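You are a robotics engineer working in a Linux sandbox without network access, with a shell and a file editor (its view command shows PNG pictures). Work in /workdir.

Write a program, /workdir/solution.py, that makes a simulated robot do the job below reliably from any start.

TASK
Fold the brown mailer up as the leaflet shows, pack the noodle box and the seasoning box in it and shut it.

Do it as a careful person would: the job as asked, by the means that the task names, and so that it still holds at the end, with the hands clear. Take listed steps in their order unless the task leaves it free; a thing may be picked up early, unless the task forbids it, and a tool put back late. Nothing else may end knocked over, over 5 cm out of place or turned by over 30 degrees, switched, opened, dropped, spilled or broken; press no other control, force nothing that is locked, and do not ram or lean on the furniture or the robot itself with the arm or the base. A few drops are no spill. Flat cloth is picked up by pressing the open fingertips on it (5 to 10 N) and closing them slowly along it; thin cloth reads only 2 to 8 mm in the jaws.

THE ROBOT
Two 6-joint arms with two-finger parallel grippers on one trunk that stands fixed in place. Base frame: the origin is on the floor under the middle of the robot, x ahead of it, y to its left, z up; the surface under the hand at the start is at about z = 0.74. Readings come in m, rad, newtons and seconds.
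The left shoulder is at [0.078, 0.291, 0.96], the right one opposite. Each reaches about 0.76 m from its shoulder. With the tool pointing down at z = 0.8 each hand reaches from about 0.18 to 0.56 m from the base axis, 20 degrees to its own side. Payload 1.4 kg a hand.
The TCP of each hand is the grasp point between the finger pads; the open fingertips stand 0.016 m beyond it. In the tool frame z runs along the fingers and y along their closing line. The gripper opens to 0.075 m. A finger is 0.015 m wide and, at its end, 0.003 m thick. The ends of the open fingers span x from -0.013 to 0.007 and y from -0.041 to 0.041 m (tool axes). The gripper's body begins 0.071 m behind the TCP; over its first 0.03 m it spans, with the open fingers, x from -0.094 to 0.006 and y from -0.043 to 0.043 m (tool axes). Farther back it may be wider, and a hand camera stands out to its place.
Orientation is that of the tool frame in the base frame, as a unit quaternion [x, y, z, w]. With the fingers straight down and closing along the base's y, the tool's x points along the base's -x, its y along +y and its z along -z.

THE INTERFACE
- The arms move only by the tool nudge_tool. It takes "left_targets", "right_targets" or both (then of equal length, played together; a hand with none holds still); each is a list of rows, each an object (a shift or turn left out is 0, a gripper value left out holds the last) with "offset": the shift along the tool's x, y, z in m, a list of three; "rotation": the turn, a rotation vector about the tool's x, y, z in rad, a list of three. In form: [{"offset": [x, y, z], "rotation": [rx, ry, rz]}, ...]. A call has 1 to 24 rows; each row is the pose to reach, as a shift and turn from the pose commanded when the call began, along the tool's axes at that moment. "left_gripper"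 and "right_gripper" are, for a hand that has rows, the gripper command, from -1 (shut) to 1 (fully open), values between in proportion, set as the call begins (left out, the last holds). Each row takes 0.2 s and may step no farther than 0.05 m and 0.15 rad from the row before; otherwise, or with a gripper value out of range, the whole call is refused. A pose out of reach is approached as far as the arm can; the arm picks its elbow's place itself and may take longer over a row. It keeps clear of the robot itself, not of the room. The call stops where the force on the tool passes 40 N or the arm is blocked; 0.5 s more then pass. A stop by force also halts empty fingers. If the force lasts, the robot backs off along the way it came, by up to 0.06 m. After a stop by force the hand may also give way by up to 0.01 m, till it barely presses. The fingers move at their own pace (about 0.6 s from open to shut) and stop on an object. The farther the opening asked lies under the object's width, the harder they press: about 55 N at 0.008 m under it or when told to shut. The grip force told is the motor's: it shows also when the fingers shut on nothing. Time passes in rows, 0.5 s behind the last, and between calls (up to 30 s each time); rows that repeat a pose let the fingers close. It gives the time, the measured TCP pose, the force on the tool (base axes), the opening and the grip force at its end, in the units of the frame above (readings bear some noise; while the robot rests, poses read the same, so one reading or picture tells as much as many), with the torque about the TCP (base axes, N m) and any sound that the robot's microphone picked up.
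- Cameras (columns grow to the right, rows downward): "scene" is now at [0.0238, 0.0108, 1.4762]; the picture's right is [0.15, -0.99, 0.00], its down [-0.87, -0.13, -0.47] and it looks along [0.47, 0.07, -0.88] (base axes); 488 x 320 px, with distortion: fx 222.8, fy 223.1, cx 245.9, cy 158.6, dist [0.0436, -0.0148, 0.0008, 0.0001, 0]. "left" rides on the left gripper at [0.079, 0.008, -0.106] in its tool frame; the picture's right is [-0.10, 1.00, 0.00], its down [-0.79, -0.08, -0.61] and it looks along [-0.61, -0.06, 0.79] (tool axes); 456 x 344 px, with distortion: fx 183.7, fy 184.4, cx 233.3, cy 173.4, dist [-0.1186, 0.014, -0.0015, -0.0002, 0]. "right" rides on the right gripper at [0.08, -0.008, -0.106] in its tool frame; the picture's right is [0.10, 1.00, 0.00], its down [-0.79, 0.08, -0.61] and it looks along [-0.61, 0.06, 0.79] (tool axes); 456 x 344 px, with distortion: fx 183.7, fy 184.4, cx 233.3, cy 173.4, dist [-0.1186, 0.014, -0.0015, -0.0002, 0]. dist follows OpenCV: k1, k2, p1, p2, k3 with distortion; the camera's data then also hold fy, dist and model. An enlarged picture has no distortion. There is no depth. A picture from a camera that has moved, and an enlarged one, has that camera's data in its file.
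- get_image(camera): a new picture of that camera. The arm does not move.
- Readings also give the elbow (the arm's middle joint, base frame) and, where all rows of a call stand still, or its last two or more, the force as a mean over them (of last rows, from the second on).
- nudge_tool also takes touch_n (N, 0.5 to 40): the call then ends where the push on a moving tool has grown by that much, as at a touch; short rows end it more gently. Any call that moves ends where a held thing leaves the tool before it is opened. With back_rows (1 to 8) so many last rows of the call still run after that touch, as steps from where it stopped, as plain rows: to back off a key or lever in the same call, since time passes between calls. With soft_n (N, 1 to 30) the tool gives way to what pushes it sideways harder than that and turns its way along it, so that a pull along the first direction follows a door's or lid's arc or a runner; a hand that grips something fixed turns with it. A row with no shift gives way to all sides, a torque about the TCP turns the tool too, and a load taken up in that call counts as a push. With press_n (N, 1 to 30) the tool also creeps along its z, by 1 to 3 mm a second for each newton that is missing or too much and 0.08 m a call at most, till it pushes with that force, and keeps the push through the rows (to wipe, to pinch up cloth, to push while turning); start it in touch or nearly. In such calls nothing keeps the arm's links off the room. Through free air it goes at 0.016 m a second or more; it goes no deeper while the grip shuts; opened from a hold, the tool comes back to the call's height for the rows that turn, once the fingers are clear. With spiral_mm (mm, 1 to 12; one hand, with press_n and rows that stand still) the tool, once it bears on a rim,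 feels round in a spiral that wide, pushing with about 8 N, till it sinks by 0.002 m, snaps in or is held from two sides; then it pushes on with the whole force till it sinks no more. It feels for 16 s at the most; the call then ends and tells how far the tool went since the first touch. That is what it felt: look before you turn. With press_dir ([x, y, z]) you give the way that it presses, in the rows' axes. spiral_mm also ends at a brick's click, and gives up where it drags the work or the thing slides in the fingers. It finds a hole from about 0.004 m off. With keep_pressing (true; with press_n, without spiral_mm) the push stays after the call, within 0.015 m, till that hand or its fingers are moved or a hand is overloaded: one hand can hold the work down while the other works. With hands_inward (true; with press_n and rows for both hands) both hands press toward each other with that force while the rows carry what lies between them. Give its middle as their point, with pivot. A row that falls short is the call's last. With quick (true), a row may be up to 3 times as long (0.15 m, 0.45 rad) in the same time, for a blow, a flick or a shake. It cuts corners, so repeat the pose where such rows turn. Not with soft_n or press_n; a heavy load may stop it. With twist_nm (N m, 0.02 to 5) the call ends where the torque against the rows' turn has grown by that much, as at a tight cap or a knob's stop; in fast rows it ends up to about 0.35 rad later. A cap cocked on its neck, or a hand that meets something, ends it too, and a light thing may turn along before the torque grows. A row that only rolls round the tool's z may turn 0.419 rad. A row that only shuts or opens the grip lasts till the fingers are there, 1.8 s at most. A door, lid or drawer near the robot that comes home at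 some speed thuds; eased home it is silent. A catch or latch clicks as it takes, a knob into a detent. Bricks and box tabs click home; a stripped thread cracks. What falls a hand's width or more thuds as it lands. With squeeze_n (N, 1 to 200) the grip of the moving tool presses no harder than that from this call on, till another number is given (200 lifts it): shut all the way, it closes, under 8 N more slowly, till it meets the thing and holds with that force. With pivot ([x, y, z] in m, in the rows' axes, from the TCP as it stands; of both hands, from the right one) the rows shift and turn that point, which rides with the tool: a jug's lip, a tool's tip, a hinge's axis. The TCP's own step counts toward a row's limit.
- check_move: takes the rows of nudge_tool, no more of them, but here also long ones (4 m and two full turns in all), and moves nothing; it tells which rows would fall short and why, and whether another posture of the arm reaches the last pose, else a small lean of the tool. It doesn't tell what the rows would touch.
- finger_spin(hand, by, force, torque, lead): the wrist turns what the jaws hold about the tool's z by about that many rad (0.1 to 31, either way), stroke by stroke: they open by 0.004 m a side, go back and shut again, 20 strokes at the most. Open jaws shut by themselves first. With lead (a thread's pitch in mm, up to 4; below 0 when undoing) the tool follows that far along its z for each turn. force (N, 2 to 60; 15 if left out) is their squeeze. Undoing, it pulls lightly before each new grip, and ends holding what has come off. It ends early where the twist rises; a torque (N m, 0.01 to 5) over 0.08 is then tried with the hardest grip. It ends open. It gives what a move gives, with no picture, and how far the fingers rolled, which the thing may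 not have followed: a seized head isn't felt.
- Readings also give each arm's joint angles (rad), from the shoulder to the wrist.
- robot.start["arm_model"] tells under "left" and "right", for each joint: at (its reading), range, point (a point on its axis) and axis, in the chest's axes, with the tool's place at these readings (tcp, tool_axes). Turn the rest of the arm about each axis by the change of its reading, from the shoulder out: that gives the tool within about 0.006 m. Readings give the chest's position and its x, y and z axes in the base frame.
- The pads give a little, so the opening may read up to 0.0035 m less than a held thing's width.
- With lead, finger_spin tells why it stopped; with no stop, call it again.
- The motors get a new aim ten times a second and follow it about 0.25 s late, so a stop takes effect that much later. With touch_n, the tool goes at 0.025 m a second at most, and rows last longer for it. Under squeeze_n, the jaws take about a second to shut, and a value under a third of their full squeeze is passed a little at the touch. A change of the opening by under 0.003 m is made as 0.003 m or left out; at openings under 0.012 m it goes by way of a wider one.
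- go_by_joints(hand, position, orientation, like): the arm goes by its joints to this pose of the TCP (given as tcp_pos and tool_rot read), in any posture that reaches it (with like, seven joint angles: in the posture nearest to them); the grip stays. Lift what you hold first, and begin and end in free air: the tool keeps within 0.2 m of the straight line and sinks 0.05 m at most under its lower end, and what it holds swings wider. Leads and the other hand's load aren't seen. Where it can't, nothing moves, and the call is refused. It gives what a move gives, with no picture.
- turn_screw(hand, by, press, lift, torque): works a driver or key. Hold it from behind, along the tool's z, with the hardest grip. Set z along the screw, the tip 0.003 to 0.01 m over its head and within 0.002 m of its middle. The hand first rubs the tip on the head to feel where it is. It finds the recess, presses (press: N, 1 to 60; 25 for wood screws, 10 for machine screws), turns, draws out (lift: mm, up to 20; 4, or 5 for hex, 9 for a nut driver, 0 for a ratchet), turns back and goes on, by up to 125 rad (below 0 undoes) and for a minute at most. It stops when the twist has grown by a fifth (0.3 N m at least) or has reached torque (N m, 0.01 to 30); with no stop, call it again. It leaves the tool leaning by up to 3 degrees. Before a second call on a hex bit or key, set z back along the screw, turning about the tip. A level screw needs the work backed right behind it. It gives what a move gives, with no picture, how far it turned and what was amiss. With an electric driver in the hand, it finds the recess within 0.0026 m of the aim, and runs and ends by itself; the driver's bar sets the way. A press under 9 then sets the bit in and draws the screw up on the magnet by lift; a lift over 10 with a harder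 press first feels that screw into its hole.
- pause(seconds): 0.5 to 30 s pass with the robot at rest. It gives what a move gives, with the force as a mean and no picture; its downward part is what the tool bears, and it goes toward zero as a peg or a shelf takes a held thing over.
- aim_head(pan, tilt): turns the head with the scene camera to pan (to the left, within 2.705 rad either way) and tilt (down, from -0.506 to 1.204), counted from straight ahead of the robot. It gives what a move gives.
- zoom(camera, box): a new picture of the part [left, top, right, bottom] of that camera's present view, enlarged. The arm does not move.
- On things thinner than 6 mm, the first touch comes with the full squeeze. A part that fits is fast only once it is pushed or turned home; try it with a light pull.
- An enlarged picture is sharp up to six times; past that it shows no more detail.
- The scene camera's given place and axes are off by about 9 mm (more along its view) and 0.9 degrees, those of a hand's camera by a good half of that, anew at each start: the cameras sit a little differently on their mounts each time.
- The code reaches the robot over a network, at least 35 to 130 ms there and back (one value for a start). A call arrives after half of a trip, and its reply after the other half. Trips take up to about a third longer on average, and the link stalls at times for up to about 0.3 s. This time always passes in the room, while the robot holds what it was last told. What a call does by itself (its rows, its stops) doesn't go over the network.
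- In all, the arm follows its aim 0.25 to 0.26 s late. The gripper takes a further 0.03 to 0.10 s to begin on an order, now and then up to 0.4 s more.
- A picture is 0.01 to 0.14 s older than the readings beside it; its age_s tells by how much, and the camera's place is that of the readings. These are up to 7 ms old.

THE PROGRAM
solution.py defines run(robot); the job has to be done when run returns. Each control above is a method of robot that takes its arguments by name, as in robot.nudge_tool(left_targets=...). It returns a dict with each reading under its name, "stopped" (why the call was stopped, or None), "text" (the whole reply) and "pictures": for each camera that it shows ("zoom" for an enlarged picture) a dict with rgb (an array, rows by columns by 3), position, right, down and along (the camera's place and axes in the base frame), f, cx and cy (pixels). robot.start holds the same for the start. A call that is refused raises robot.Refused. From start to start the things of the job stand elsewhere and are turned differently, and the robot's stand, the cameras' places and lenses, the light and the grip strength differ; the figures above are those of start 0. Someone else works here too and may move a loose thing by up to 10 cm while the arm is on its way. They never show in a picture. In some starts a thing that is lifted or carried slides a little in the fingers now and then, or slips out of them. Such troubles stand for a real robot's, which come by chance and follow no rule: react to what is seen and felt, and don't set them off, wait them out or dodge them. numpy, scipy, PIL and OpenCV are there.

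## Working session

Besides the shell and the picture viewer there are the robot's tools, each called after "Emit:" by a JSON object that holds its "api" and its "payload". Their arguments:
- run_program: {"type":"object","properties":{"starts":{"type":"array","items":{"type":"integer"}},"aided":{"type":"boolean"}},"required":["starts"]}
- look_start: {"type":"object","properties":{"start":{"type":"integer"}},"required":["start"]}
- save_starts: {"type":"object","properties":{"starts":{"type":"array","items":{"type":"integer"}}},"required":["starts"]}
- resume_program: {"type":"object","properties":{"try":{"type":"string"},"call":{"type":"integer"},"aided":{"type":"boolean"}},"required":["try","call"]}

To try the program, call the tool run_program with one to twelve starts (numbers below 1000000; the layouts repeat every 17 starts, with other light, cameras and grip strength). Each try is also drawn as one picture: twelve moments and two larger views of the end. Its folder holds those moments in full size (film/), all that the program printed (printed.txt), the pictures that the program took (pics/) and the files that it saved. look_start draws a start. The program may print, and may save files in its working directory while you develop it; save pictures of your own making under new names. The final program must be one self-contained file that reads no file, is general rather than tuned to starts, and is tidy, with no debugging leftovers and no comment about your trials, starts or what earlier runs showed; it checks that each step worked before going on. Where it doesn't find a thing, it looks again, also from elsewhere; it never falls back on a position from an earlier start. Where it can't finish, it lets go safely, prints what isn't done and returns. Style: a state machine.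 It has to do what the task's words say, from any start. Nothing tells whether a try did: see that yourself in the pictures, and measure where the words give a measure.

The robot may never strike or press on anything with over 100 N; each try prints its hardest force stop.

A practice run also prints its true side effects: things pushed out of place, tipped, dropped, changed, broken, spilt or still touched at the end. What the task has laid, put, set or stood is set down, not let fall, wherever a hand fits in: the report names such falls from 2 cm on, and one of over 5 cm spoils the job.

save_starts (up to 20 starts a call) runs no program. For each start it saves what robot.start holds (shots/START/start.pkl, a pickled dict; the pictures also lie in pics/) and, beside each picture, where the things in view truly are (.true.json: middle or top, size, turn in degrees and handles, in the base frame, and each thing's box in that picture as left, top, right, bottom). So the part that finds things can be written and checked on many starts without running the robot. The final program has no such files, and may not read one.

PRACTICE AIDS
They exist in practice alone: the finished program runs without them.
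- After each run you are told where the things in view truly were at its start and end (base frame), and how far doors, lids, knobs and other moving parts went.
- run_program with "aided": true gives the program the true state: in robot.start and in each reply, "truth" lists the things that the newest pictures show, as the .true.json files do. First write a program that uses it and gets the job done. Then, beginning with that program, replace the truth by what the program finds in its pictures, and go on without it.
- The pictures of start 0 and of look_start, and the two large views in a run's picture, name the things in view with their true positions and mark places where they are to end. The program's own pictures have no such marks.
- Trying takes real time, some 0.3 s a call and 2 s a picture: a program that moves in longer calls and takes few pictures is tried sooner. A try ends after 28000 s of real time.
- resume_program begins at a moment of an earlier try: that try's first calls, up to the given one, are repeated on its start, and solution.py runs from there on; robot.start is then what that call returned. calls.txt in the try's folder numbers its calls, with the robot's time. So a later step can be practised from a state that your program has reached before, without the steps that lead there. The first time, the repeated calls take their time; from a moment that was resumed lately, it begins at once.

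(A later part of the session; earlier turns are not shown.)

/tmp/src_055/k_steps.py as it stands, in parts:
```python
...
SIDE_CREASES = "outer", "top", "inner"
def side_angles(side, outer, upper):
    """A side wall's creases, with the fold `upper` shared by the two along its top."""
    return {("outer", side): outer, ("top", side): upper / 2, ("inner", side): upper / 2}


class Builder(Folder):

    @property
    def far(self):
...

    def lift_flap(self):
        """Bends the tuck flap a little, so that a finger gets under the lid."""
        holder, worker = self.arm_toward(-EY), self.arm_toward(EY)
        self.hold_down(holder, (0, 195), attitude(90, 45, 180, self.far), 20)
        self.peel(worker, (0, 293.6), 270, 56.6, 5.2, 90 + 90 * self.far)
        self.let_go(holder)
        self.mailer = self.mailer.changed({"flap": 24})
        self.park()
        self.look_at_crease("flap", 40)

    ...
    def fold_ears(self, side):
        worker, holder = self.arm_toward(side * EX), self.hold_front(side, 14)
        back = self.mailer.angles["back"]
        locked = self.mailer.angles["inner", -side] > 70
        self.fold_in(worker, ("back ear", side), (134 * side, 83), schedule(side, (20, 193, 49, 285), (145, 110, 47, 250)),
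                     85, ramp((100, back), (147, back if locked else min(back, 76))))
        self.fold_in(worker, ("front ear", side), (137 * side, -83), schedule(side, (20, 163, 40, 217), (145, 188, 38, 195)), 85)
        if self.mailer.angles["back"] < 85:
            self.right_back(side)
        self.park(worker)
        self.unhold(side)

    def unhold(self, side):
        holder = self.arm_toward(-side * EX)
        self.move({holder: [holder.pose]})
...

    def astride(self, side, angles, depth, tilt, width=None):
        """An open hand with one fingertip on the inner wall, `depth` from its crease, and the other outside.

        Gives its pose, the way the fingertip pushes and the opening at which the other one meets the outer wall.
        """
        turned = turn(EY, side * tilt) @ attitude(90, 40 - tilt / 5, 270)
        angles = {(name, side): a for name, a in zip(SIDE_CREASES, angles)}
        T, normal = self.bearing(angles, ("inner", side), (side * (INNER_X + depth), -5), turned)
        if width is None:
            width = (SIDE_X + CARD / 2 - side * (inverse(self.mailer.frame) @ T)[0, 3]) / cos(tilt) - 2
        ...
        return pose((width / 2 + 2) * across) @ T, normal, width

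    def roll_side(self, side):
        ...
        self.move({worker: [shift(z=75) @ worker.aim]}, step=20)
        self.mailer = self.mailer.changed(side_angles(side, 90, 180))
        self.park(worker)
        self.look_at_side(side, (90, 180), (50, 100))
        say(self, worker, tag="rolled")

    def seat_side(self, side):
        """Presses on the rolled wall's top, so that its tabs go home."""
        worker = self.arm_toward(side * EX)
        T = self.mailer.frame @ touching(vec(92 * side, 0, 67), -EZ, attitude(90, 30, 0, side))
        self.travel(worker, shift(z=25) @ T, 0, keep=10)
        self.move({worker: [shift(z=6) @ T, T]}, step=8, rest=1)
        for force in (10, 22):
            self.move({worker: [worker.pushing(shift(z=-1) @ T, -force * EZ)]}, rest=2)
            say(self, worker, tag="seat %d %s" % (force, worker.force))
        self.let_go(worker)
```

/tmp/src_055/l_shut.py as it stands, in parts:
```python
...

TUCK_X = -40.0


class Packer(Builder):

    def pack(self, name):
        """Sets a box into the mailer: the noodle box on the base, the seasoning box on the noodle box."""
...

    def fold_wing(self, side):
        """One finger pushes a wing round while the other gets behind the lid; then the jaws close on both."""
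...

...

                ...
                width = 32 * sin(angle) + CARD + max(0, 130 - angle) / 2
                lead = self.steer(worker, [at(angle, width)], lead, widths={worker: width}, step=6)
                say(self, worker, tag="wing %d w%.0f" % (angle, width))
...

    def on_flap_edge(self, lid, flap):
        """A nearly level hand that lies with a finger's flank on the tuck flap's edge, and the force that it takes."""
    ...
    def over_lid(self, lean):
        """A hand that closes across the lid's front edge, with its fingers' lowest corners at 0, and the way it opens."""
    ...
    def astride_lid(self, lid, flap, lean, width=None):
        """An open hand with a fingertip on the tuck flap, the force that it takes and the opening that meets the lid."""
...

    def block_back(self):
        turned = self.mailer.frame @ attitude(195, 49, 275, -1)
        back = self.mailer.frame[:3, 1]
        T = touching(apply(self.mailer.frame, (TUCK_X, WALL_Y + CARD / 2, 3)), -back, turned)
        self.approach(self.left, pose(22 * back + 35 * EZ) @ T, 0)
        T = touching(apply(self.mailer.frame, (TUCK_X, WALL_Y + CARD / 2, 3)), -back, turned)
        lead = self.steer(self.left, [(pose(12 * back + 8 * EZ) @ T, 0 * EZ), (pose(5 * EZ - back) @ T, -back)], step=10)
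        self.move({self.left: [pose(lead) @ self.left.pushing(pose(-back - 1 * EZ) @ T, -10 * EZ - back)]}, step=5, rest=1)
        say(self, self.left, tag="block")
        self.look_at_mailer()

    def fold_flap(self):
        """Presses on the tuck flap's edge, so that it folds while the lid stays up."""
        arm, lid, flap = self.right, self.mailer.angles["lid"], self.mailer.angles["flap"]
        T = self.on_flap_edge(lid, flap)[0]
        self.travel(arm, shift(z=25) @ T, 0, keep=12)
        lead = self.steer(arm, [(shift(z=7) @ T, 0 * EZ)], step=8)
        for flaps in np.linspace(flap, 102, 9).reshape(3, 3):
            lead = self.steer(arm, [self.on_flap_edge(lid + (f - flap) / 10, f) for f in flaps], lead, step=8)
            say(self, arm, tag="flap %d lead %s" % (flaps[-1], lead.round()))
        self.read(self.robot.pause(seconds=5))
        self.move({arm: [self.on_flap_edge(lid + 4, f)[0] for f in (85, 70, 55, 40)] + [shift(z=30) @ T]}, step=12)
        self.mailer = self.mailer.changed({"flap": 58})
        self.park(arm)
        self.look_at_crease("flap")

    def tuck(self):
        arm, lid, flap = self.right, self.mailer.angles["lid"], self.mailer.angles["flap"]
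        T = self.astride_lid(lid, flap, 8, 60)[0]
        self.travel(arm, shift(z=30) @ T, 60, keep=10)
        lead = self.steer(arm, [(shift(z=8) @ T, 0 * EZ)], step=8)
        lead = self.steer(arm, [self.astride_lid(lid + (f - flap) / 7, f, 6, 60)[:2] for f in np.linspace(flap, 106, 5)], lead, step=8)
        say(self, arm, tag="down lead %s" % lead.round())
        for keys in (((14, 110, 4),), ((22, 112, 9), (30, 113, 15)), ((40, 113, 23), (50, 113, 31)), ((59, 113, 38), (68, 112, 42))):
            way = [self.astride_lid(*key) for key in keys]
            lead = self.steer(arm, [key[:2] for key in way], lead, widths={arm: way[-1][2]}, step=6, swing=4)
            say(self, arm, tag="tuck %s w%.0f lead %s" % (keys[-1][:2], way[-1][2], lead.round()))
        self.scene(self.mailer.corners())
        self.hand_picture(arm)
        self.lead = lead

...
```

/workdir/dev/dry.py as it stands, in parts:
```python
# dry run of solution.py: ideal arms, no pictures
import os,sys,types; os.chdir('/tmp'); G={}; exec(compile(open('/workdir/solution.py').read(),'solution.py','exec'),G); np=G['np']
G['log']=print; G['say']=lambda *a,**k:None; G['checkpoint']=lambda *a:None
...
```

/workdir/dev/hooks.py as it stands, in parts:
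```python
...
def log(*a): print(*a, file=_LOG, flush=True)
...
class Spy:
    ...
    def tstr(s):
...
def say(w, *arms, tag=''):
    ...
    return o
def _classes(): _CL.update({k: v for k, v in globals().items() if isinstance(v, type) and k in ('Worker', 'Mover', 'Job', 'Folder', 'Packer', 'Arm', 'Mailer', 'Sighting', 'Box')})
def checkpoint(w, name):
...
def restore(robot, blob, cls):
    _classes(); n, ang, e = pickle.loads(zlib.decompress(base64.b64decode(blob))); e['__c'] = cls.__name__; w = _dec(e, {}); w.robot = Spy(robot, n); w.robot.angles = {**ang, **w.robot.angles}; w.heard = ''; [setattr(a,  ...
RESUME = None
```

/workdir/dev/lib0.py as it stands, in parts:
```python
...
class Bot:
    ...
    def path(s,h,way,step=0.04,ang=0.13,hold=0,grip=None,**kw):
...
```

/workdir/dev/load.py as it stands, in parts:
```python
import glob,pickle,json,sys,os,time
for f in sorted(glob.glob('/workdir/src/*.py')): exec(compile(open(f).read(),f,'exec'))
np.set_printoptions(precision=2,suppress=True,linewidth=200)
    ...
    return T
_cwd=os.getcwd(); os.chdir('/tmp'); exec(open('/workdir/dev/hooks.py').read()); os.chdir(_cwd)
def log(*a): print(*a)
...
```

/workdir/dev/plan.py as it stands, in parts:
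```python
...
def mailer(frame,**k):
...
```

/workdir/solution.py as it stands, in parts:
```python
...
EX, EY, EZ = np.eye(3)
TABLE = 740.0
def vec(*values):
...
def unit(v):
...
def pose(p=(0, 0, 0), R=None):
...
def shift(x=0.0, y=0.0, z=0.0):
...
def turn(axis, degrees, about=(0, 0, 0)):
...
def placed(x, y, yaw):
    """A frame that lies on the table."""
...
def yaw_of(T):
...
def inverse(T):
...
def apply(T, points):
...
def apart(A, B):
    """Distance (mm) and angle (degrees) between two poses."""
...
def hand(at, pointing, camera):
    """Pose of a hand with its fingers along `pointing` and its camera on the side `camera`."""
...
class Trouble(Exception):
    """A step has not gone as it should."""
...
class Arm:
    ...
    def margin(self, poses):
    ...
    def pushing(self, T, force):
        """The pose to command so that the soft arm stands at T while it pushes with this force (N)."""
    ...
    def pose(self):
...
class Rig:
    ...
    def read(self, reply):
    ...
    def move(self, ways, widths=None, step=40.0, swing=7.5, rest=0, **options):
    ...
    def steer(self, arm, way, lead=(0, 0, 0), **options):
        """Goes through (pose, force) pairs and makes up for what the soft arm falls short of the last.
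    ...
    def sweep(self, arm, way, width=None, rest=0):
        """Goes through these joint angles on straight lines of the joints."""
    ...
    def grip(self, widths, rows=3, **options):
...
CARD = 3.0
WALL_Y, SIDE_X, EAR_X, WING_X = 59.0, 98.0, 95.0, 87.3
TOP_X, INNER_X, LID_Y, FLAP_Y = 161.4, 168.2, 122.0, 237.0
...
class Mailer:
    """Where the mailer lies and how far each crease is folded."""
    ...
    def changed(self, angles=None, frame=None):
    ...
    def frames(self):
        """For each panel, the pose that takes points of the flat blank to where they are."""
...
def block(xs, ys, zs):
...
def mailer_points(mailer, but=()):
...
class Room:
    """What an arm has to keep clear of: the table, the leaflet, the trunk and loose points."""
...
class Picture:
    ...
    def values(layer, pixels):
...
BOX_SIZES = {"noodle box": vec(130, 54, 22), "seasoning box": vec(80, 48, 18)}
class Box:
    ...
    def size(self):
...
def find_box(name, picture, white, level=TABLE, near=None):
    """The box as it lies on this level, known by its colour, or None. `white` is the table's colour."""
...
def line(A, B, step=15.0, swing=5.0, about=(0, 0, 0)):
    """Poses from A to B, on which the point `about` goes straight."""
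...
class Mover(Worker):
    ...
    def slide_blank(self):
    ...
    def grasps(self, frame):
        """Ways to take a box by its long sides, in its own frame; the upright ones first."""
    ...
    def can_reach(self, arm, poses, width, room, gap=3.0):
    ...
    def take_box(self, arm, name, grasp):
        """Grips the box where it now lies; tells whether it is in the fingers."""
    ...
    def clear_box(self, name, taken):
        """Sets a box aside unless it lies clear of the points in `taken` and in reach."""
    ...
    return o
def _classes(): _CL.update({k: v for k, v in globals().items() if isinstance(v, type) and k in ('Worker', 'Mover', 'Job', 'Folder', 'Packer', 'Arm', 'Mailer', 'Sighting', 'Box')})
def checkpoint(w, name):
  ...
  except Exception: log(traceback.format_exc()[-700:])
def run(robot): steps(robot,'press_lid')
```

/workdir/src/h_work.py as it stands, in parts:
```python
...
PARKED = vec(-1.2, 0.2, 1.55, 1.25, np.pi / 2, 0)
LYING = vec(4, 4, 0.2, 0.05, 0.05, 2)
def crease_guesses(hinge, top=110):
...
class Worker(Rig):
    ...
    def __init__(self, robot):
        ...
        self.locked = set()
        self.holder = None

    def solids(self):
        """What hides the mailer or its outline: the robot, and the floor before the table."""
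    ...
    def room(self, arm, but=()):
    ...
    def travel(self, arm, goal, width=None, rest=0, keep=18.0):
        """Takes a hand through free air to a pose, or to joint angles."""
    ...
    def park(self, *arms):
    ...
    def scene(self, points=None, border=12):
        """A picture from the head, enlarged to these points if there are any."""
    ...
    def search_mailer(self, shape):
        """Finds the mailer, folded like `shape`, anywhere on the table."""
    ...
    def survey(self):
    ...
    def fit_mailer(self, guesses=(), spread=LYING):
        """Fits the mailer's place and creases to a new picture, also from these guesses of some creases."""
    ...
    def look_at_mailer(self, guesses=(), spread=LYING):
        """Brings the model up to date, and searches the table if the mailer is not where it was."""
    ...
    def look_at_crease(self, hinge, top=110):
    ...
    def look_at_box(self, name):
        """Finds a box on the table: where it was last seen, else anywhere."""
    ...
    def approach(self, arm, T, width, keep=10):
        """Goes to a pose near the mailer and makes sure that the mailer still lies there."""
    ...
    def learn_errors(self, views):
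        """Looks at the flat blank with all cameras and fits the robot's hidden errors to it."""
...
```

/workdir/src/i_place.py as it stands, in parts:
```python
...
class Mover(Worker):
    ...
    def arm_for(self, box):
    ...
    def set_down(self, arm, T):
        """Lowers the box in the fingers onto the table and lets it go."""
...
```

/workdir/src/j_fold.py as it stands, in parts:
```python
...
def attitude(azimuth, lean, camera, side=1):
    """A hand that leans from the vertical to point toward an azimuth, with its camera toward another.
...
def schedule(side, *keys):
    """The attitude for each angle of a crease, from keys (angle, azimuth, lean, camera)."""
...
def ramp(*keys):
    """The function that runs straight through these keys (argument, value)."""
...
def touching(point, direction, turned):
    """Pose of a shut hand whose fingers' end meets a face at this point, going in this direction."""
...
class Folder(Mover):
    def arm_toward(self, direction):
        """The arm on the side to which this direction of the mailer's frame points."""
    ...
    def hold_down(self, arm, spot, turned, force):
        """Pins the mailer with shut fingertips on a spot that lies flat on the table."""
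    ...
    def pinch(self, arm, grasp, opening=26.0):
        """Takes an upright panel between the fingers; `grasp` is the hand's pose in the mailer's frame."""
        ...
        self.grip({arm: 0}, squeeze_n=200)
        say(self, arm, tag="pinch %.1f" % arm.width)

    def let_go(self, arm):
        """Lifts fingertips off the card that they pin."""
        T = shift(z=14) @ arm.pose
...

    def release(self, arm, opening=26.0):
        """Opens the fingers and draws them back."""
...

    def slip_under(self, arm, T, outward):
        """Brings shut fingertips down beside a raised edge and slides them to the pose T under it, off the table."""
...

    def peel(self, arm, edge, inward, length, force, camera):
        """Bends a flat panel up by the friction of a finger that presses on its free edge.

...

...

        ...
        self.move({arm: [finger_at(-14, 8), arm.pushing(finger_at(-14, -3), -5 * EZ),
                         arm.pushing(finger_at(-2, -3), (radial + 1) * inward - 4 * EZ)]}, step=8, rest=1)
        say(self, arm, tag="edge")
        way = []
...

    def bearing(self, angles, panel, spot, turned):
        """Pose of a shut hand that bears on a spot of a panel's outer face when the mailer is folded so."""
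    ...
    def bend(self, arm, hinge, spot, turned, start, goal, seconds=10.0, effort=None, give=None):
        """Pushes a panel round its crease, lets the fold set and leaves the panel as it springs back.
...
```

```bash
cd /workdir && python3 - <<'EOF'
def sub(f, old, new):
    s=open('src/'+f).read()
    assert s.count(old)==1, (f, s.count(old), old[:60])
    open('src/'+f,'w').write(s.replace(old,new))
sub('j_fold.py','''(radial + 1) * inward - 4 * EZ)]}, step=8, rest=1)''','''(radial + 1) * inward - 4 * EZ)]},
                  step=8, rest=1, squeeze_n=200)''')
sub('j_fold.py','''        say(self, arm, tag="pinch %.1f" % arm.width)
''','''        say(self, arm, tag="pinch %.1f" % arm.width)
        if not 1 < arm.width < 7:
            raise Trouble("the %s hand has not got hold of the wall" % arm.name)
''')
s=open('src/k_steps.py').read()
a=s.index('    def lift_flap'); b=s.index('    def astride')
s=s[:a]+'''    def lift_edge(self, hinge, side, spot, edge, length):
        """Bends the tuck flap or the front wall a little, so that a finger gets under it."""
        for force in (5.3, 6.3, 7.3):
            self.slide_blank((50, 8))
            if self.mailer.angles[hinge] > 13:
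                return
            holder, worker = self.arm_toward(-side * EY), self.arm_toward(side * EY)
            self.hold_down(holder, spot, attitude(90 * side, 45, 180, self.far), 20)
            self.peel(worker, edge, -90 * side, length, force, 90 + 90 * self.far)
            self.let_go(holder)
            self.mailer = self.mailer.changed({hinge: 24})
            self.park()
            self.look_at_crease(hinge, 40)
        if self.mailer.angles[hinge] <= 13:
            raise Trouble("the %s edge does not come up" % hinge)

    def lift_edges(self):
        self.lift_edge("flap", 1, (0, 195), (0, 293.6), 56.6)
        self.lift_edge("front", -1, (30 * self.far, 0), (30 * self.far, -121), 62)

    def raise_back(self, worker):
        """Raises the back wall half way, with a finger under the tuck flap."""
        start, flap = self.mailer.angles["back"], self.mailer.angles["flap"]

        def under_flap(back, lid, flap):
            angles = {"back": back, "lid": lid, "flap": flap}
            return self.bearing(angles, "flap", (0, 275), attitude(270, 55, 180, self.far))

        self.slip_under(worker, under_flap(start, 0, flap - 6)[0], self.mailer.frame[:3, 1])
        way = [under_flap(a, 12 * min(1, (a - start) / 24), flap + 5 * min(1, (a - start) / 24))
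               for a in (start + 4, start + 8, *np.linspace(start + 12, 104, 13))]
        self.move({worker: [worker.pushing(T, normal) for T, normal in way]}, step=20, rest=1)
        say(self, worker, tag="raise")
        self.read(self.robot.pause(seconds=5))
        self.move({worker: [under_flap(a, lid, flap)[0] for a, lid in ((92, 9), (80, 5), (68, 2), (56, 0), (44, 0))]},
                  step=25)
        self.mailer = self.mailer.changed({"back": 54})
        if self.look_at_crease("back") < 40:
            raise Trouble("the back wall does not come up")

    def fold_back(self):
        self.slide_blank((50, 8))
        holder, worker = self.arm_toward(-EY), self.arm_toward(EY)
        self.hold_down(holder, (0, -32), attitude(90, 58, 180, self.far), 15)
        if self.mailer.angles["back"] < 40:
            self.raise_back(worker)
        outward, start = self.mailer.frame[:3, 1], self.mailer.angles["back"] - 10
        turned = schedule(self.far, (95, 270, 65, 180), (140, 270, 35, 180))
        T = self.bearing({"back": start}, "back", (0, 108), turned(start))[0]
        self.travel(worker, pose(80 * outward + 5 * EZ) @ T, 0, keep=8)
        self.bend(worker, "back", (0, 108), turned, start, 150 + 3 * self.failures, 25,
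                  ramp((50, 0), (80, 3), (134, 4), (146, 10)))
        self.move({worker: [pose(60 * outward + 10 * EZ) @ worker.pose]})
        self.let_go(holder)
        self.park()
        if self.look_at_crease("back") < 80 - 2 * self.failures:
            raise Trouble("the back wall springs back")

    def fold_front(self):
        self.slide_blank((50, 8))
        holder, worker = self.arm_toward(EY), self.arm_toward(-EY)
        self.hold_down(holder, (-24 * self.far, 25), attitude(28, 28, 180, self.far), 15)
        outward, spot = -self.mailer.frame[:3, 1], (-24 * self.far, -106)
        turned = schedule(self.far, (40, 90, 55, 180), (100, 90, 60, 180))
        start = self.mailer.angles["front"]
        self.slip_under(worker, self.bearing({"front": start - 6}, "front", spot, turned(start))[0], outward)
        self.bend(worker, "front", spot, turned, start + 4, 156 + 2 * self.failures, 25,
                  ramp((25, 0), (45, 3), (134, 3), (146, 10)))
        self.move({worker: [pose(40 * outward + 40 * EZ) @ worker.pose]})
        self.let_go(holder)
        self.park()
        if self.look_at_crease("front") < 82 - 2 * self.failures:
            raise Trouble("the front wall springs back")

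    def front_grasp(self, x, lean, side):
        """A hand that pinches the front wall and leans toward this end of it."""
        wall = inverse(self.mailer.frame) @ self.mailer.frames()["front"]
        return pose(apply(wall, (x * side, -98, CARD / 2))) @ attitude(180, lean, 0, side)

    def face_front(self):
        """Takes the mailer by its front wall to where this faces the robot, unless it stands there."""
        goal = placed(np.clip(self.far_limit - 235, 355, 380), 0, -90)
        for _ in range(4):
            self.look_at_mailer()
            if (vec(*apart(self.mailer.frame, goal)) < (20, 6)).all():
                return
            way = line(self.mailer.frame, goal)
            holds = [(self.right if side > 0 else self.left, self.front_grasp(x, lean, side))
                     for x, lean in ((35, 20), (26, 47), (0, 5)) for side in (-self.far, self.far)]
            holds = [(arm, grasp) for arm, grasp in holds if arm.margin([T @ grasp for T in way]) > 0.05
                     and self.can_reach(arm, [way[0] @ grasp @ shift(z=-z) for z in (0, 55)], 26, self.room(arm, ["front"]))]
            if not holds:
                raise Trouble("no hand can turn the mailer")
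            arm, grasp = holds[0]
            self.pinch(arm, grasp)
            self.move({arm: [T @ grasp for T in line(self.mailer.frame, goal)]}, step=20, swing=5, rest=2)
            self.mailer = self.mailer.changed(frame=goal)
            if self.fit_mailer(spread=LYING * 2):
                self.move({arm: [goal @ inverse(self.mailer.frame) @ arm.aim]}, step=8, swing=3, rest=2)
                self.mailer = self.mailer.changed(frame=goal)
            say(self, arm, tag="turned")
            self.let_loose()
        raise Trouble("the mailer does not come round")

    def hold_front(self, side, force):
        """The hand that does not work on this side pinches the front wall and presses the mailer on the table."""
        self.face_front()
        holder, grasp = self.arm_toward(-side * EX), self.front_grasp(26, 47, -side)
        self.pinch(holder, grasp)
        self.move({holder: [holder.pushing(self.mailer.frame @ grasp, -force * EZ)]}, step=4, rest=1)

    def let_loose(self):
        """The holding hand lets go of the front wall."""
        holder = self.holder
        self.move({holder: [holder.pose]})
        self.grip({holder: 26})
        self.move({holder: [holder.aim @ shift(z=-55)]}, step=20)
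        self.park(holder)

    def fold_ear(self, arm, hinge, spot, turned, give=None):
        """Folds an ear over, further each time, until it stays square to its wall."""
        rest = self.look_at_crease(hinge)
        for goal in (156, 161, 166):
            if rest >= 85:
                return
            T = self.bearing({hinge: rest - 14}, hinge, spot, turned(rest - 14))[0]
            self.travel(arm, T @ shift(z=-40), 0, keep=8)
            self.bend(arm, hinge, spot, turned, rest - 14, goal, give=give)
            self.move({arm: [arm.pose @ shift(z=-60)]})
            rest = self.look_at_crease(hinge)
        if rest < 85:
            raise Trouble("the %s springs back" % hinge[0])

    def right_back(self, side):
        """Brings the back wall upright again, by a push on a wing of the lid."""
        worker, turned = self.arm_toward(side * EX), attitude(172, 55, 0, side)
        start = self.mailer.angles["back"] - 9
        way = [self.bearing({"back": a}, ("wing", side), (125 * side, 190), turned)[0] for a in np.linspace(start, 93, 6)]
        self.travel(worker, way[0] @ shift(z=-50), 0, keep=10)
        self.move({worker: way}, step=15, rest=2)
        say(self, worker, tag="upright")
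        self.move({worker: way[-2:1:-1] + [way[2] @ shift(z=-60)]}, step=12)
        self.mailer = self.mailer.changed({"back": 84})

    def set_ears(self, side):
        """Makes the ears of a side stand square, and the back wall upright."""
        worker, back = self.arm_toward(side * EX), self.mailer.angles["back"]
        give = None if self.locked else ramp((100, back), (147, min(back, 76)))
        self.fold_ear(worker, ("back ear", side), (134 * side, 83),
                      schedule(side, (20, 193, 49, 285), (145, 110, 47, 250)), give)
        self.fold_ear(worker, ("front ear", side), (137 * side, -83), schedule(side, (20, 163, 40, 217), (145, 188, 38, 195)))
        if self.mailer.angles["back"] < 85 and not self.locked:
            self.right_back(side)

    def fold_ears(self, side):
        self.hold_front(side, 14)
        self.set_ears(side)
        self.park(self.arm_toward(side * EX))
        self.let_loose()

    def raise_side(self, side):
        """Tilts the mailer so that a finger gets under a side flap, and folds this up."""
        worker, holder = self.arm_toward(side * EX), self.holder
        grasp, turned = self.front_grasp(26, 47, -side), attitude(180, 55, 270, side)
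        frame = self.mailer.frame
        outward = side * frame[:3, 0]

        def under(angle, radius):
            return self.bearing({("outer", side): angle}, ("outer", side), (side * (SIDE_X + radius), -35), turned)

        self.travel(worker, pose(40 * outward + 30 * EZ) @ under(0, 125)[0], 0)
        self.move({holder: [frame @ turn(EY, -7 * side, (-SIDE_X * side, 0, 0)) @ grasp]}, step=5, swing=2, rest=1)
        say(self, holder, tag="tilted")
        self.slip_under(worker, under(0, 112)[0], outward)
        self.move({holder: [holder.pushing(frame @ grasp, -12 * EZ)], worker: [under(12, 114)[0]]}, step=6, swing=2, rest=1)
        way = [under(*key) for key in ((22, 114), (32, 112), (42, 108), (50, 95), (56, 75), (60, 52))]
        self.move({worker: [worker.pushing(T, 1.5 * normal) for T, normal in way]}, step=14)
        say(self, worker, tag="raised")
        self.bend(worker, ("outer", side), (side * (SIDE_X + 52), -35), lambda angle: turned, 66, 96, 6)
        self.move({worker: [pose(70 * outward + 10 * EZ) @ worker.pose]})
        self.park(worker)
        self.look_at_mailer(side_guesses(side))
        if self.mailer.angles["outer", side] < 35:
            raise Trouble("the side wall does not come up")

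'''+s[b:]
s=s.replace('''    return {("outer", side): outer, ("top", side): upper / 2, ("inner", side): upper / 2}
''','''    return {("outer", side): outer, ("top", side): upper / 2, ("inner", side): upper / 2}


def side_guesses(side):
    return [side_angles(side, *guess) for guess in ((0, 0), (30, 0), (50, 0), (50, 40), (50, 100), (90, 180))]
''')
a=s.index('        self.mailer = self.mailer.changed(side_angles(side, 90, 180))')
s=s[:a]+'''        self.mailer = self.mailer.changed(side_angles(side, 90, 180))
        self.park(worker)
        self.look_at_mailer(side_guesses(side))
        say(self, worker, tag="rolled")
        if self.mailer.angles["outer", side] < 78:
            raise Trouble("the inner wall does not stay down")

    def seat_side(self, side):
        """Presses on the rolled wall's top, so that its tabs go home."""
        worker = self.arm_toward(side * EX)
        T = self.mailer.frame @ touching(vec(92 * side, 0, 67), -EZ, attitude(90, 30, 0, side))
        self.travel(worker, shift(z=25) @ T, 0, keep=10)
        self.move({worker: [shift(z=6) @ T, T]}, step=8, rest=1)
        for force in (10, 22):
            self.move({worker: [worker.pushing(shift(z=-1) @ T, -force * EZ)]}, rest=2)
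            say(self, worker, tag="seat %d %s" % (force, worker.force))
        self.let_go(worker)
        self.park(worker)

    def fold_side(self, side):
        """Makes a double side wall round the ears."""
        self.hold_front(side, 12)
        clicks = self.clicks
        if self.mailer.angles["outer", side] < 35:
            self.set_ears(side)
            self.raise_side(side)
        if self.mailer.angles["outer", side] < 78:
            self.roll_side(side)
        self.seat_side(side)
        self.let_loose()
        self.look_at_mailer(side_guesses(side))
        if self.mailer.angles["outer", side] < 78 or (self.clicks == clicks and not self.failures):
            raise Trouble("the side wall's tabs have not gone home")
        square = {(name, side): 90.0 for name in SIDE_CREASES + ("front ear", "back ear")}
        self.mailer = self.mailer.changed(square)
        self.locked |= set(square)
'''
open('src/k_steps.py','w').write(s)

s=open('src/j_fold.py').read()
a=s.index('    def release'); b=s.index('    def slip_under'); s=s[:a]+s[b:]
open('src/j_fold.py','w').write(s)
sub('h_work.py','        self.holder = None\n','        self.holder = None\n        self.failures = 0\n')

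s=open('src/l_shut.py').read()
a=s.index('    def pack(self'); b=s.index('    def fold_wing')
s=s[:a]+'''    def packed_box(self, name, level):
        """The box as it is seen inside the mailer, lying this high, or None."""
        picture = self.scene(apply(self.mailer.frame, block((-90, 90), (-58, 58), (0, 50))))
        box = find_box(name, picture, self.white, TABLE + level)
        log("packed", box and (inverse(self.mailer.frame) @ box.frame)[:3, 3], box and yaw_of(box.frame), self.robot.tstr())
        if box and (abs(apply(inverse(self.mailer.frame), box.frame[:3, 3])[:2]) < (SIDE_X, WALL_Y)).all():
            return box
        return None

    def pack(self, name):
        """Sets a box into the mailer: the noodle box on the base, the seasoning box on the noodle box."""
        self.face_front()
        spot = vec(0, 13, CARD)
        if name == "seasoning box":
            spot = apply(inverse(self.mailer.frame) @ self.boxes["noodle box"].frame, BOX_SIZES["noodle box"][2] * EZ)
        if not self.failures or not self.packed_box(name, spot[2]):
            self.clear_box(name, mailer_points(self.mailer)[::4])
            self.put_in(self.boxes[name], spot)
            self.look_at_mailer()
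        box = self.packed_box(name, spot[2])
        if box is None:
            raise Trouble("the %s is not to be seen in the mailer" % name)
        self.boxes[name] = box

    def put_in(self, box, spot):
        arm, grasp = self.arm_for(box), self.grasps(box)[0]
        tipped = turn(EX, 14, (0, -box.size[1] / 2, 0))

        def over(height):
            return self.mailer.frame @ shift(*spot[:2], height) @ tipped @ hand(grasp[:3, 3], -EZ, -arm.side * EX)

        self.take_box(arm, box, grasp)
        self.move({arm: [shift(z=25) @ box.frame @ grasp]}, step=15)
        self.approach(arm, shift(x=-15) @ over(85), None, keep=12)
        lead = self.steer(arm, [(over(76), 0 * EZ)], step=15)
        lead = self.steer(arm, [(over(spot[2] + 8), 0 * EZ)], lead, step=15)
        self.move({arm: [pose(lead) @ over(spot[2] - 3)]}, step=4, rest=1)
        say(self, arm, tag="down")
        arm.load = []
        self.grip({arm: box.size[1] + 4})
        self.grip({arm: box.size[1] + 12})
        self.move({arm: [over(spot[2]) @ shift(z=-25), over(spot[2] + 10) @ shift(z=-60)]}, step=15)
        self.park(arm)

'''+s[b:]
s=s.replace('''widths={worker: width}, step=6)''','''widths={worker: width}, step=6, squeeze_n=25)''')
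s=s.replace('''        self.park(worker)
        self.unhold(side)
''','''        self.park(worker)
        self.let_loose()
        if self.look_at_crease(hinge) < 84:
            raise Trouble("the wing springs back")
''')
a=s.index('    def block_back')
s=s[:a]+'''    def block_back(self):
        """The left fingertips stand on the table behind the back wall, so that the mailer cannot slide off."""
        arm = self.left
        behind = touching(vec(TUCK_X, WALL_Y + CARD / 2, 3), -EY, attitude(195, 49, 275, -1))
        self.approach(arm, self.mailer.frame @ shift(0, 22, 35) @ behind, 0)
        self.holder, T, back = arm, self.mailer.frame @ behind, self.mailer.frame[:3, 1]
        lead = self.steer(arm, [(pose(12 * back + 8 * EZ) @ T, 0 * EZ), (pose(5 * EZ - back) @ T, -back)], step=10)
        self.move({arm: [pose(lead) @ arm.pushing(pose(-back - EZ) @ T, -10 * EZ - back)]}, step=5, rest=1)
        say(self, arm, tag="block")
        self.look_at_mailer()

    def fold_flap(self):
        """Presses on the tuck flap's edge, so that it folds while the lid stays up."""
        arm, lid, flap = self.right, self.mailer.angles["lid"], self.mailer.angles["flap"]
        T = self.on_flap_edge(lid, flap)[0]
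        self.travel(arm, shift(z=25) @ T, 0, keep=12)
        lead = self.steer(arm, [(shift(z=7) @ T, 0 * EZ)], step=8)
        for flaps in np.linspace(flap, 106, 9).reshape(3, 3):
            lead = self.steer(arm, [self.on_flap_edge(lid + (f - flap) / 10, f) for f in flaps], lead, step=8)
            say(self, arm, tag="flap %d lead %s" % (flaps[-1], lead.round()))
        self.read(self.robot.pause(seconds=5))
        self.move({arm: [self.on_flap_edge(lid + 4, f)[0] for f in (85, 70, 55, 40)] + [shift(z=30) @ T]}, step=12)
        self.mailer = self.mailer.changed({"flap": 58})
        self.park(arm)
        if self.look_at_crease("flap") < 48:
            raise Trouble("the tuck flap springs back")

    def on_lid(self, lid, lean, width):
        """A hand of this opening whose upper fingertip bears on the lid near its front, and the force that it takes."""
        frame = self.mailer.changed({"lid": lid}).frames()["lid"]
        T, across = self.over_lid(lean)
        return pose(apply(frame, (TUCK_X, FLAP_Y - 28, 0)) - width / 2 * across) @ T, 4 * frame[:3, 2]

    def tuck(self):
        """Astride the lid's front edge, the right hand leads the flap in behind the front wall and presses the lid home."""
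        arm, lid, flap = self.right, self.mailer.angles["lid"], self.mailer.angles["flap"]
        T = self.astride_lid(lid, flap, 8, 60)[0]
        self.travel(arm, shift(z=30) @ T, 60, keep=10)
        lead = self.steer(arm, [(shift(z=8) @ T, 0 * EZ)], step=8)
        way = [self.astride_lid(lid + (f - flap) / 7, f, 6, 60)[:2] for f in np.linspace(flap, 106, 5)]
        lead = self.steer(arm, way, lead, step=8)
        say(self, arm, tag="down lead %s" % lead.round())
        for keys in (((14, 110, 4),), ((22, 112, 9), (30, 113, 15)), ((40, 114, 23), (50, 115, 31)), ((59, 115, 38), (68, 114, 42))):
            way = [self.astride_lid(*key) for key in keys]
            lead = self.steer(arm, [key[:2] for key in way], lead, widths={arm: way[-1][2]}, step=6, swing=4, squeeze_n=25)
            say(self, arm, tag="tuck %s w%.0f lead %s" % (keys[-1][:2], way[-1][2], lead.round()))
        for lid, lean, width in ((69, 26, 43), (72, 16, 54), (80, 16, 54), (89, 16, 54)):
            lead = self.steer(arm, [self.on_lid(lid, lean, width)], lead, widths={arm: width}, step=5, swing=4)
            say(self, arm, tag="lid %d" % lid)
        T = self.on_lid(90, 16, 54)[0]
        self.move({arm: [pose(lead) @ arm.pushing(T, -10 * EZ)]}, rest=1)
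        self.read(self.robot.pause(seconds=20))
        say(self, arm, tag="pressed")
        self.move({arm: [T, shift(z=20) @ T]}, step=5)
        self.move({arm: [shift(z=70) @ T]})
        self.mailer = self.mailer.changed({"lid": 88, "flap": 92})

    def shut(self):
        self.face_front()
        self.block_back()
        if self.mailer.angles["flap"] < 48:
            self.fold_flap()
        self.tuck()
        self.let_go(self.left)
        self.look_at_mailer(LID_GUESSES)
        self.park()
        self.read(self.robot.pause(seconds=20))
        self.look_at_mailer(LID_GUESSES)
        if self.mailer.angles["lid"] < 80 or self.mailer.angles["flap"] < 80:
            raise Trouble("the lid does not stay shut")
'''
s=s.replace('TUCK_X = -40.0\n','''TUCK_X = -40.0
LID_GUESSES = [{"lid": lid, "flap": flap} for lid, flap in ((0, 30), (0, 60), (25, 65), (50, 65), (70, 105), (88, 65), (88, 92))]
''')
open('src/l_shut.py','w').write(s)

open('src/m_job.py','w').write('''

# ---------------------------------------------------------------- the state machine

class Job(Packer):

    def find_things(self):
        self.move({arm: [shift(z=max(1, 930 - arm.pose[2, 3])) @ arm.pose] for arm in self.arms})
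        self.park()
        self.search_mailer(Mailer(np.eye(4)))
        self.survey()
        for name in BOX_SIZES:
            self.look_at_box(name)

    def back_out(self, arm):
        """Frees a hand from whatever it touches; a box that it still holds goes back to where it was taken."""
        if arm.load and arm.width > 15:
            self.travel(arm, shift(z=20) @ arm.taken_at, keep=10)
            return self.set_down(arm, arm.taken_at)
        arm.load = []
        if arm.pose[2, 3] > TABLE + 280 or abs(arm.aimed - PARKED).max() < 0.05:
            return
        self.sweep(arm, [arm.joints])
        if arm.width > 1.5:
            self.grip({arm: arm.width + 22})
        for upward in (0.2, 1.0, 5.0):
            T = pose(60 * unit(upward * EZ - arm.pose[:3, 2])) @ arm.pose
            if self.can_reach(arm, [T], arm.width, Room([], self.far_limit)):
                return self.move({arm: [T]}, step=12)

    def recover(self, guesses):
        """Lets go, the holding hand last, and looks at the mailer before and after the arms are parked."""
        steps = [lambda arm=arm: self.back_out(arm) for arm in sorted(self.arms, key=lambda arm: arm is self.holder)]
        if self.mailer:
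            steps += [lambda: self.look_at_mailer(guesses), self.park, lambda: self.look_at_mailer(guesses)]
        for step in steps:
            try:
                step()
            except (Trouble, self.robot.Refused) as trouble:
                print("While letting go:", trouble)


class State:
    """A step of the job, the state that follows it, and how the creases may stand if it breaks off."""

    def __init__(self, step, following, *guesses):
        self.step, self.following, self.guesses = step, following, sum(guesses, [])


def ear_guesses(side):
    return crease_guesses(("back ear", side)) + crease_guesses(("front ear", side))


STATES = {
    "find the things": State(Job.find_things, "calibrate the cameras"),
    "calibrate the cameras": State(lambda job: job.learn_errors(5), "make room"),
    "make room": State(Job.make_room, "slide the blank"),
    "slide the blank": State(Job.slide_blank, "calibrate the arms"),
    "calibrate the arms": State(lambda job: job.learn_errors(9), "lift the edges"),
    "lift the edges": State(Job.lift_edges, "fold the back wall", crease_guesses("flap", 40), crease_guesses("front", 40)),
    "fold the back wall": State(Job.fold_back, "fold the front wall", crease_guesses("back")),
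    "fold the front wall": State(Job.fold_front, "fold the right ears", crease_guesses("front")),
    "fold the right ears": State(lambda job: job.fold_ears(1), "fold the left ears", ear_guesses(1)),
    "fold the left ears": State(lambda job: job.fold_ears(-1), "fold the right side", ear_guesses(-1)),
    "fold the right side": State(lambda job: job.fold_side(1), "fold the left side", side_guesses(1)),
    "fold the left side": State(lambda job: job.fold_side(-1), "pack the noodle box", side_guesses(-1)),
    "pack the noodle box": State(lambda job: job.pack("noodle box"), "pack the seasoning box"),
    "pack the seasoning box": State(lambda job: job.pack("seasoning box"), "fold the right wing"),
    "fold the right wing": State(lambda job: job.fold_wing(1), "fold the left wing", crease_guesses(("wing", 1))),
    "fold the left wing": State(lambda job: job.fold_wing(-1), "shut the lid", crease_guesses(("wing", -1))),
    "shut the lid": State(Job.shut, None, LID_GUESSES),
}
MOST_FAILURES = 4


def run(robot):
    job, name = Job(robot), "find the things"
    while name:
        checkpoint(job, name)
        state = STATES[name]
        try:
            state.step(job)
            name, job.failures = state.following, 0
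        except (Trouble, robot.Refused) as trouble:
            print("Trouble in '%s': %s" % (name, trouble))
            job.failures += 1
            job.recover(state.guesses)
            if job.failures == MOST_FAILURES:
                print("Not done:", ", ".join(list(STATES)[list(STATES).index(name):]))
                return
    print("The mailer is folded, packed and shut.")
''')
EOF
cat > dev/build.py <<'EOF'
# build.py final | dev [max failures] [stop state] [checkpoint.pkl ...]
import sys,glob,base64,zlib,pickle,re
s=''.join(open(f).read() for f in sorted(glob.glob('/workdir/src/*.py')))
if sys.argv[1]=='final':
    s=re.sub(r'(?m)^ *(say|log|seen_log|keep_look|checkpoint)\(.*\n','',s)
    s=re.sub(r'\n{4,}','\n\n\n',s); s=re.sub(r'(?<!\n)\n\n(# -----)',r'\n\n\n\1',s)
else:
    s+=open('/workdir/dev/hooks.py').read()
    a=sys.argv[2:]; cks=[x for x in a if x.endswith('.pkl')]; a=[x for x in a if x not in cks]
    if cks:
        b=open(cks[0],'rb').read(); s+='RESUME = %r\n'%base64.b64encode(zlib.compress(b)).decode(); print('resume at call',pickle.loads(b)[0])
    s+='MOST_FAILURES = %s\nSTOP = %r\n'%(a[0] if a else 2, a[1].replace('_',' ') if len(a)>1 else None)
    s=s.replace('    job, name = Job(robot), "find the things"\n','    job, name = begin(robot)\n').replace('def run(robot):','def run_states(robot):')
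    s+=open('/workdir/dev/common.py').read()
compile(s,'solution.py','exec'); open('/workdir/solution.py','w').write(s)
EOF
cat > dev/common.py <<'EOF'
class Stop(Exception): pass
def begin(robot):
  if RESUME is None: return Job(Spy(robot)), "find the things"
  w=restore(robot,RESUME,Job); return w, w.state
_ck=checkpoint
def checkpoint(w,name):
  w.state=name; _ck(w,name.replace(' the','').replace(' ','_')+('%d'%w.failures if w.failures else ''))
  if name==STOP: raise Stop()
_print=print
def print(*a): log('**',*a); _print(*a)
def run(robot):
  try: run_states(robot)
  except Stop: pass
  except Exception: log('** CRASH',traceback.format_exc()[-900:])
  log('== end cpu %.0f'%time.process_time())
EOF
sed -i "s/('Worker', 'Mover', 'Job', 'Folder', 'Packer', 'Arm', 'Mailer', 'Sighting', 'Box')/('Worker', 'Mover', 'Job', 'Folder', 'Packer', 'Arm', 'Mailer', 'Sighting', 'Box', 'Solid')/; s/; \[setattr(a, 'load', \[\]) for a in w.arms\]//" dev/hooks.py
python3 dev/build.py final && python3 -m pyflakes solution.py 2>&1 | head; python3 dev/build.py dev 2; grep -n "look_at_mailer(" src/*.py | grep -v "look_at_mailer()"
```

```text
python3.13: No module named pyflakes
src/h_work.py:137:    def look_at_mailer(self, guesses=(), spread=LYING):
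src/h_work.py:145:        self.look_at_mailer(crease_guesses(hinge, top))
src/i_place.py:95:            self.look_at_mailer(spread=LYING * 3)
src/k_steps.py:205:        self.look_at_mailer(side_guesses(side))
src/k_steps.py:255:        self.look_at_mailer(side_guesses(side))
src/k_steps.py:283:        self.look_at_mailer(side_guesses(side))
src/l_shut.py:176:        self.look_at_mailer(LID_GUESSES)
src/l_shut.py:179:        self.look_at_mailer(LID_GUESSES)
src/m_job.py:35:            steps += [lambda: self.look_at_mailer(guesses), self.park, lambda: self.look_at_mailer(guesses)]
```

```bash
cd /workdir && cat > dev/dry.py <<'EOF'
# dry.py checkpoint.pkl [state] : the dev solution with ideal arms and no pictures
import os,sys,pickle,time; ck=os.path.abspath(sys.argv[1]); os.chdir('/tmp'); G={}; exec(compile(open('/workdir/solution.py').read(),'solution.py','exec'),G); np=G['np']
G['log']=lambda *a:None; G['say']=lambda *a,**k:None
n=[0,0]; t=[time.time()]
def cp(w,name): print(name,n,'%.0fs'%(time.time()-t[0])); t[0]=time.time()
G['checkpoint']=cp
def play(s,tracks,widths=None,**o):
    n[0]+=1; n[1]+=max(map(len,tracks.values())); s.clicks+=1
    for a,r in tracks.items(): a.aimed=a.joints=r[-1]
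    for a,w in (widths or {}).items(): a.width=max(w,3.0) if not (o.get('squeeze_n')==25 and w==0 and a.width>70) else 51.0
G['Rig'].play=play; G['Rig'].read=lambda s,r:None
G['Arm'].push=property(lambda s:np.array([0,0,-20.])); G['Arm'].pushing=lambda s,T,f:T
Wk=G['Worker']; Wk.fit_mailer=lambda *a,**k:True; Wk.look_at_box=lambda s,n:s.boxes[n]
Wk.hand_picture=lambda s,a:None; Wk.scene=lambda s,*a,**k:None
G['find_box']=lambda name,*a,**k:w.boxes.get(name) or G['Box'](name,w.mailer.frame@G['shift'](0,13,3))
class R:
    start={}; Refused=KeyError
    def __getattr__(s,n): return lambda **k:{'text':''}
G['_classes'](); _,_,e=pickle.load(open(ck,'rb')); e['__c']='Job'; w=G['_dec'](e,{}); w.robot=G['Spy'](R())
for k,v in dict(locked=set(),holder=None,failures=0,clicks=0,gaze=(0.0,1.1)).items(): w.__dict__.setdefault(k,v)
for a in w.arms: a.__dict__.setdefault('load',[])
G['begin']=lambda r:(w,sys.argv[2].replace('_',' ') if len(sys.argv)>2 else w.state)
G['run_states'](R())
EOF
cat > dev/names.py <<'EOF'
# undefined globals / unknown self attributes / unused definitions in solution.py
import ast,builtins,re,symtable
s=open('/workdir/solution.py').read(); t=ast.parse(s); top=symtable.symtable(s,'s','exec')
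known={x.get_name() for x in top.get_symbols() if x.is_assigned() or x.is_imported() or x.is_namespace()}|set(dir(builtins))
def walk(tb):
    for x in tb.get_symbols():
        if x.is_global() and x.is_referenced() and x.get_name() not in known: print('undefined',x.get_name(),'in',tb.get_name())
    for c in tb.get_children(): walk(c)
walk(top)
defs={n.name for n in ast.walk(t) if isinstance(n,(ast.FunctionDef,ast.ClassDef))}
st={n.attr for n in ast.walk(t) if isinstance(n,ast.Attribute) and isinstance(n.ctx,ast.Store)}
print('unknown attrs',{n.attr for n in ast.walk(t) if isinstance(n,ast.Attribute) and isinstance(n.value,ast.Name) and n.value.id in('self','job','Job') and n.attr not in defs|st})
print('unused',[d for d in defs|st|{x for x in known if x.isupper()} if len(re.findall(r'\b%s\b'%d,s))==1])
print('long lines',[i+1 for i,l in enumerate(s.split('\n')) if len(l)>125], 'lines',s.count('\n'))
EOF
python3 dev/build.py final; python3 dev/names.py; python3 dev/build.py dev 1; for s in 1 3; do (timeout 550 python3 dev/dry.py runs/020_start$s/ck_flat.pkl lift_the_edges 2>&1 | tail -16 > /tmp/dry$s.txt) & done; wait; cat /tmp/dry1.txt /tmp/dry3.txt
```

```text
unknown attrs {'PITCH', 'CORNER'}
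unused ['agreeing', 'run']
long lines [965, 1198, 1688, 1748, 1750, 1801, 1855, 1856, 1868, 1941] lines 2055
lift the edges [0, 0] 0s
fold the back wall [20, 227] 1s
fold the front wall [40, 405] 0s
fold the right ears [59, 552] 6s
fold the left ears [99, 832] 1s
fold the right side [130, 1025] 1s
fold the left side [171, 1316] 5s
pack the noodle box [212, 1618] 6s
pack the seasoning box [226, 1709] 2s
fold the right wing [240, 1805] 1s
fold the left wing [256, 1950] 1s
shut the lid [272, 2099] 1s
The mailer is folded, packed and shut.
lift the edges [0, 0] 0s
fold the back wall [20, 233] 1s
fold the front wall [40, 411] 1s
fold the right ears [59, 552] 5s
fold the left ears [99, 835] 1s
fold the right side [130, 1028] 1s
fold the left side [171, 1319] 5s
pack the noodle box [212, 1621] 19s
pack the seasoning box [226, 1716] 2s
fold the right wing [240, 1808] 2s
fold the left wing [256, 1953] 1s
shut the lid [272, 2100] 1s
The mailer is folded, packed and shut.
```

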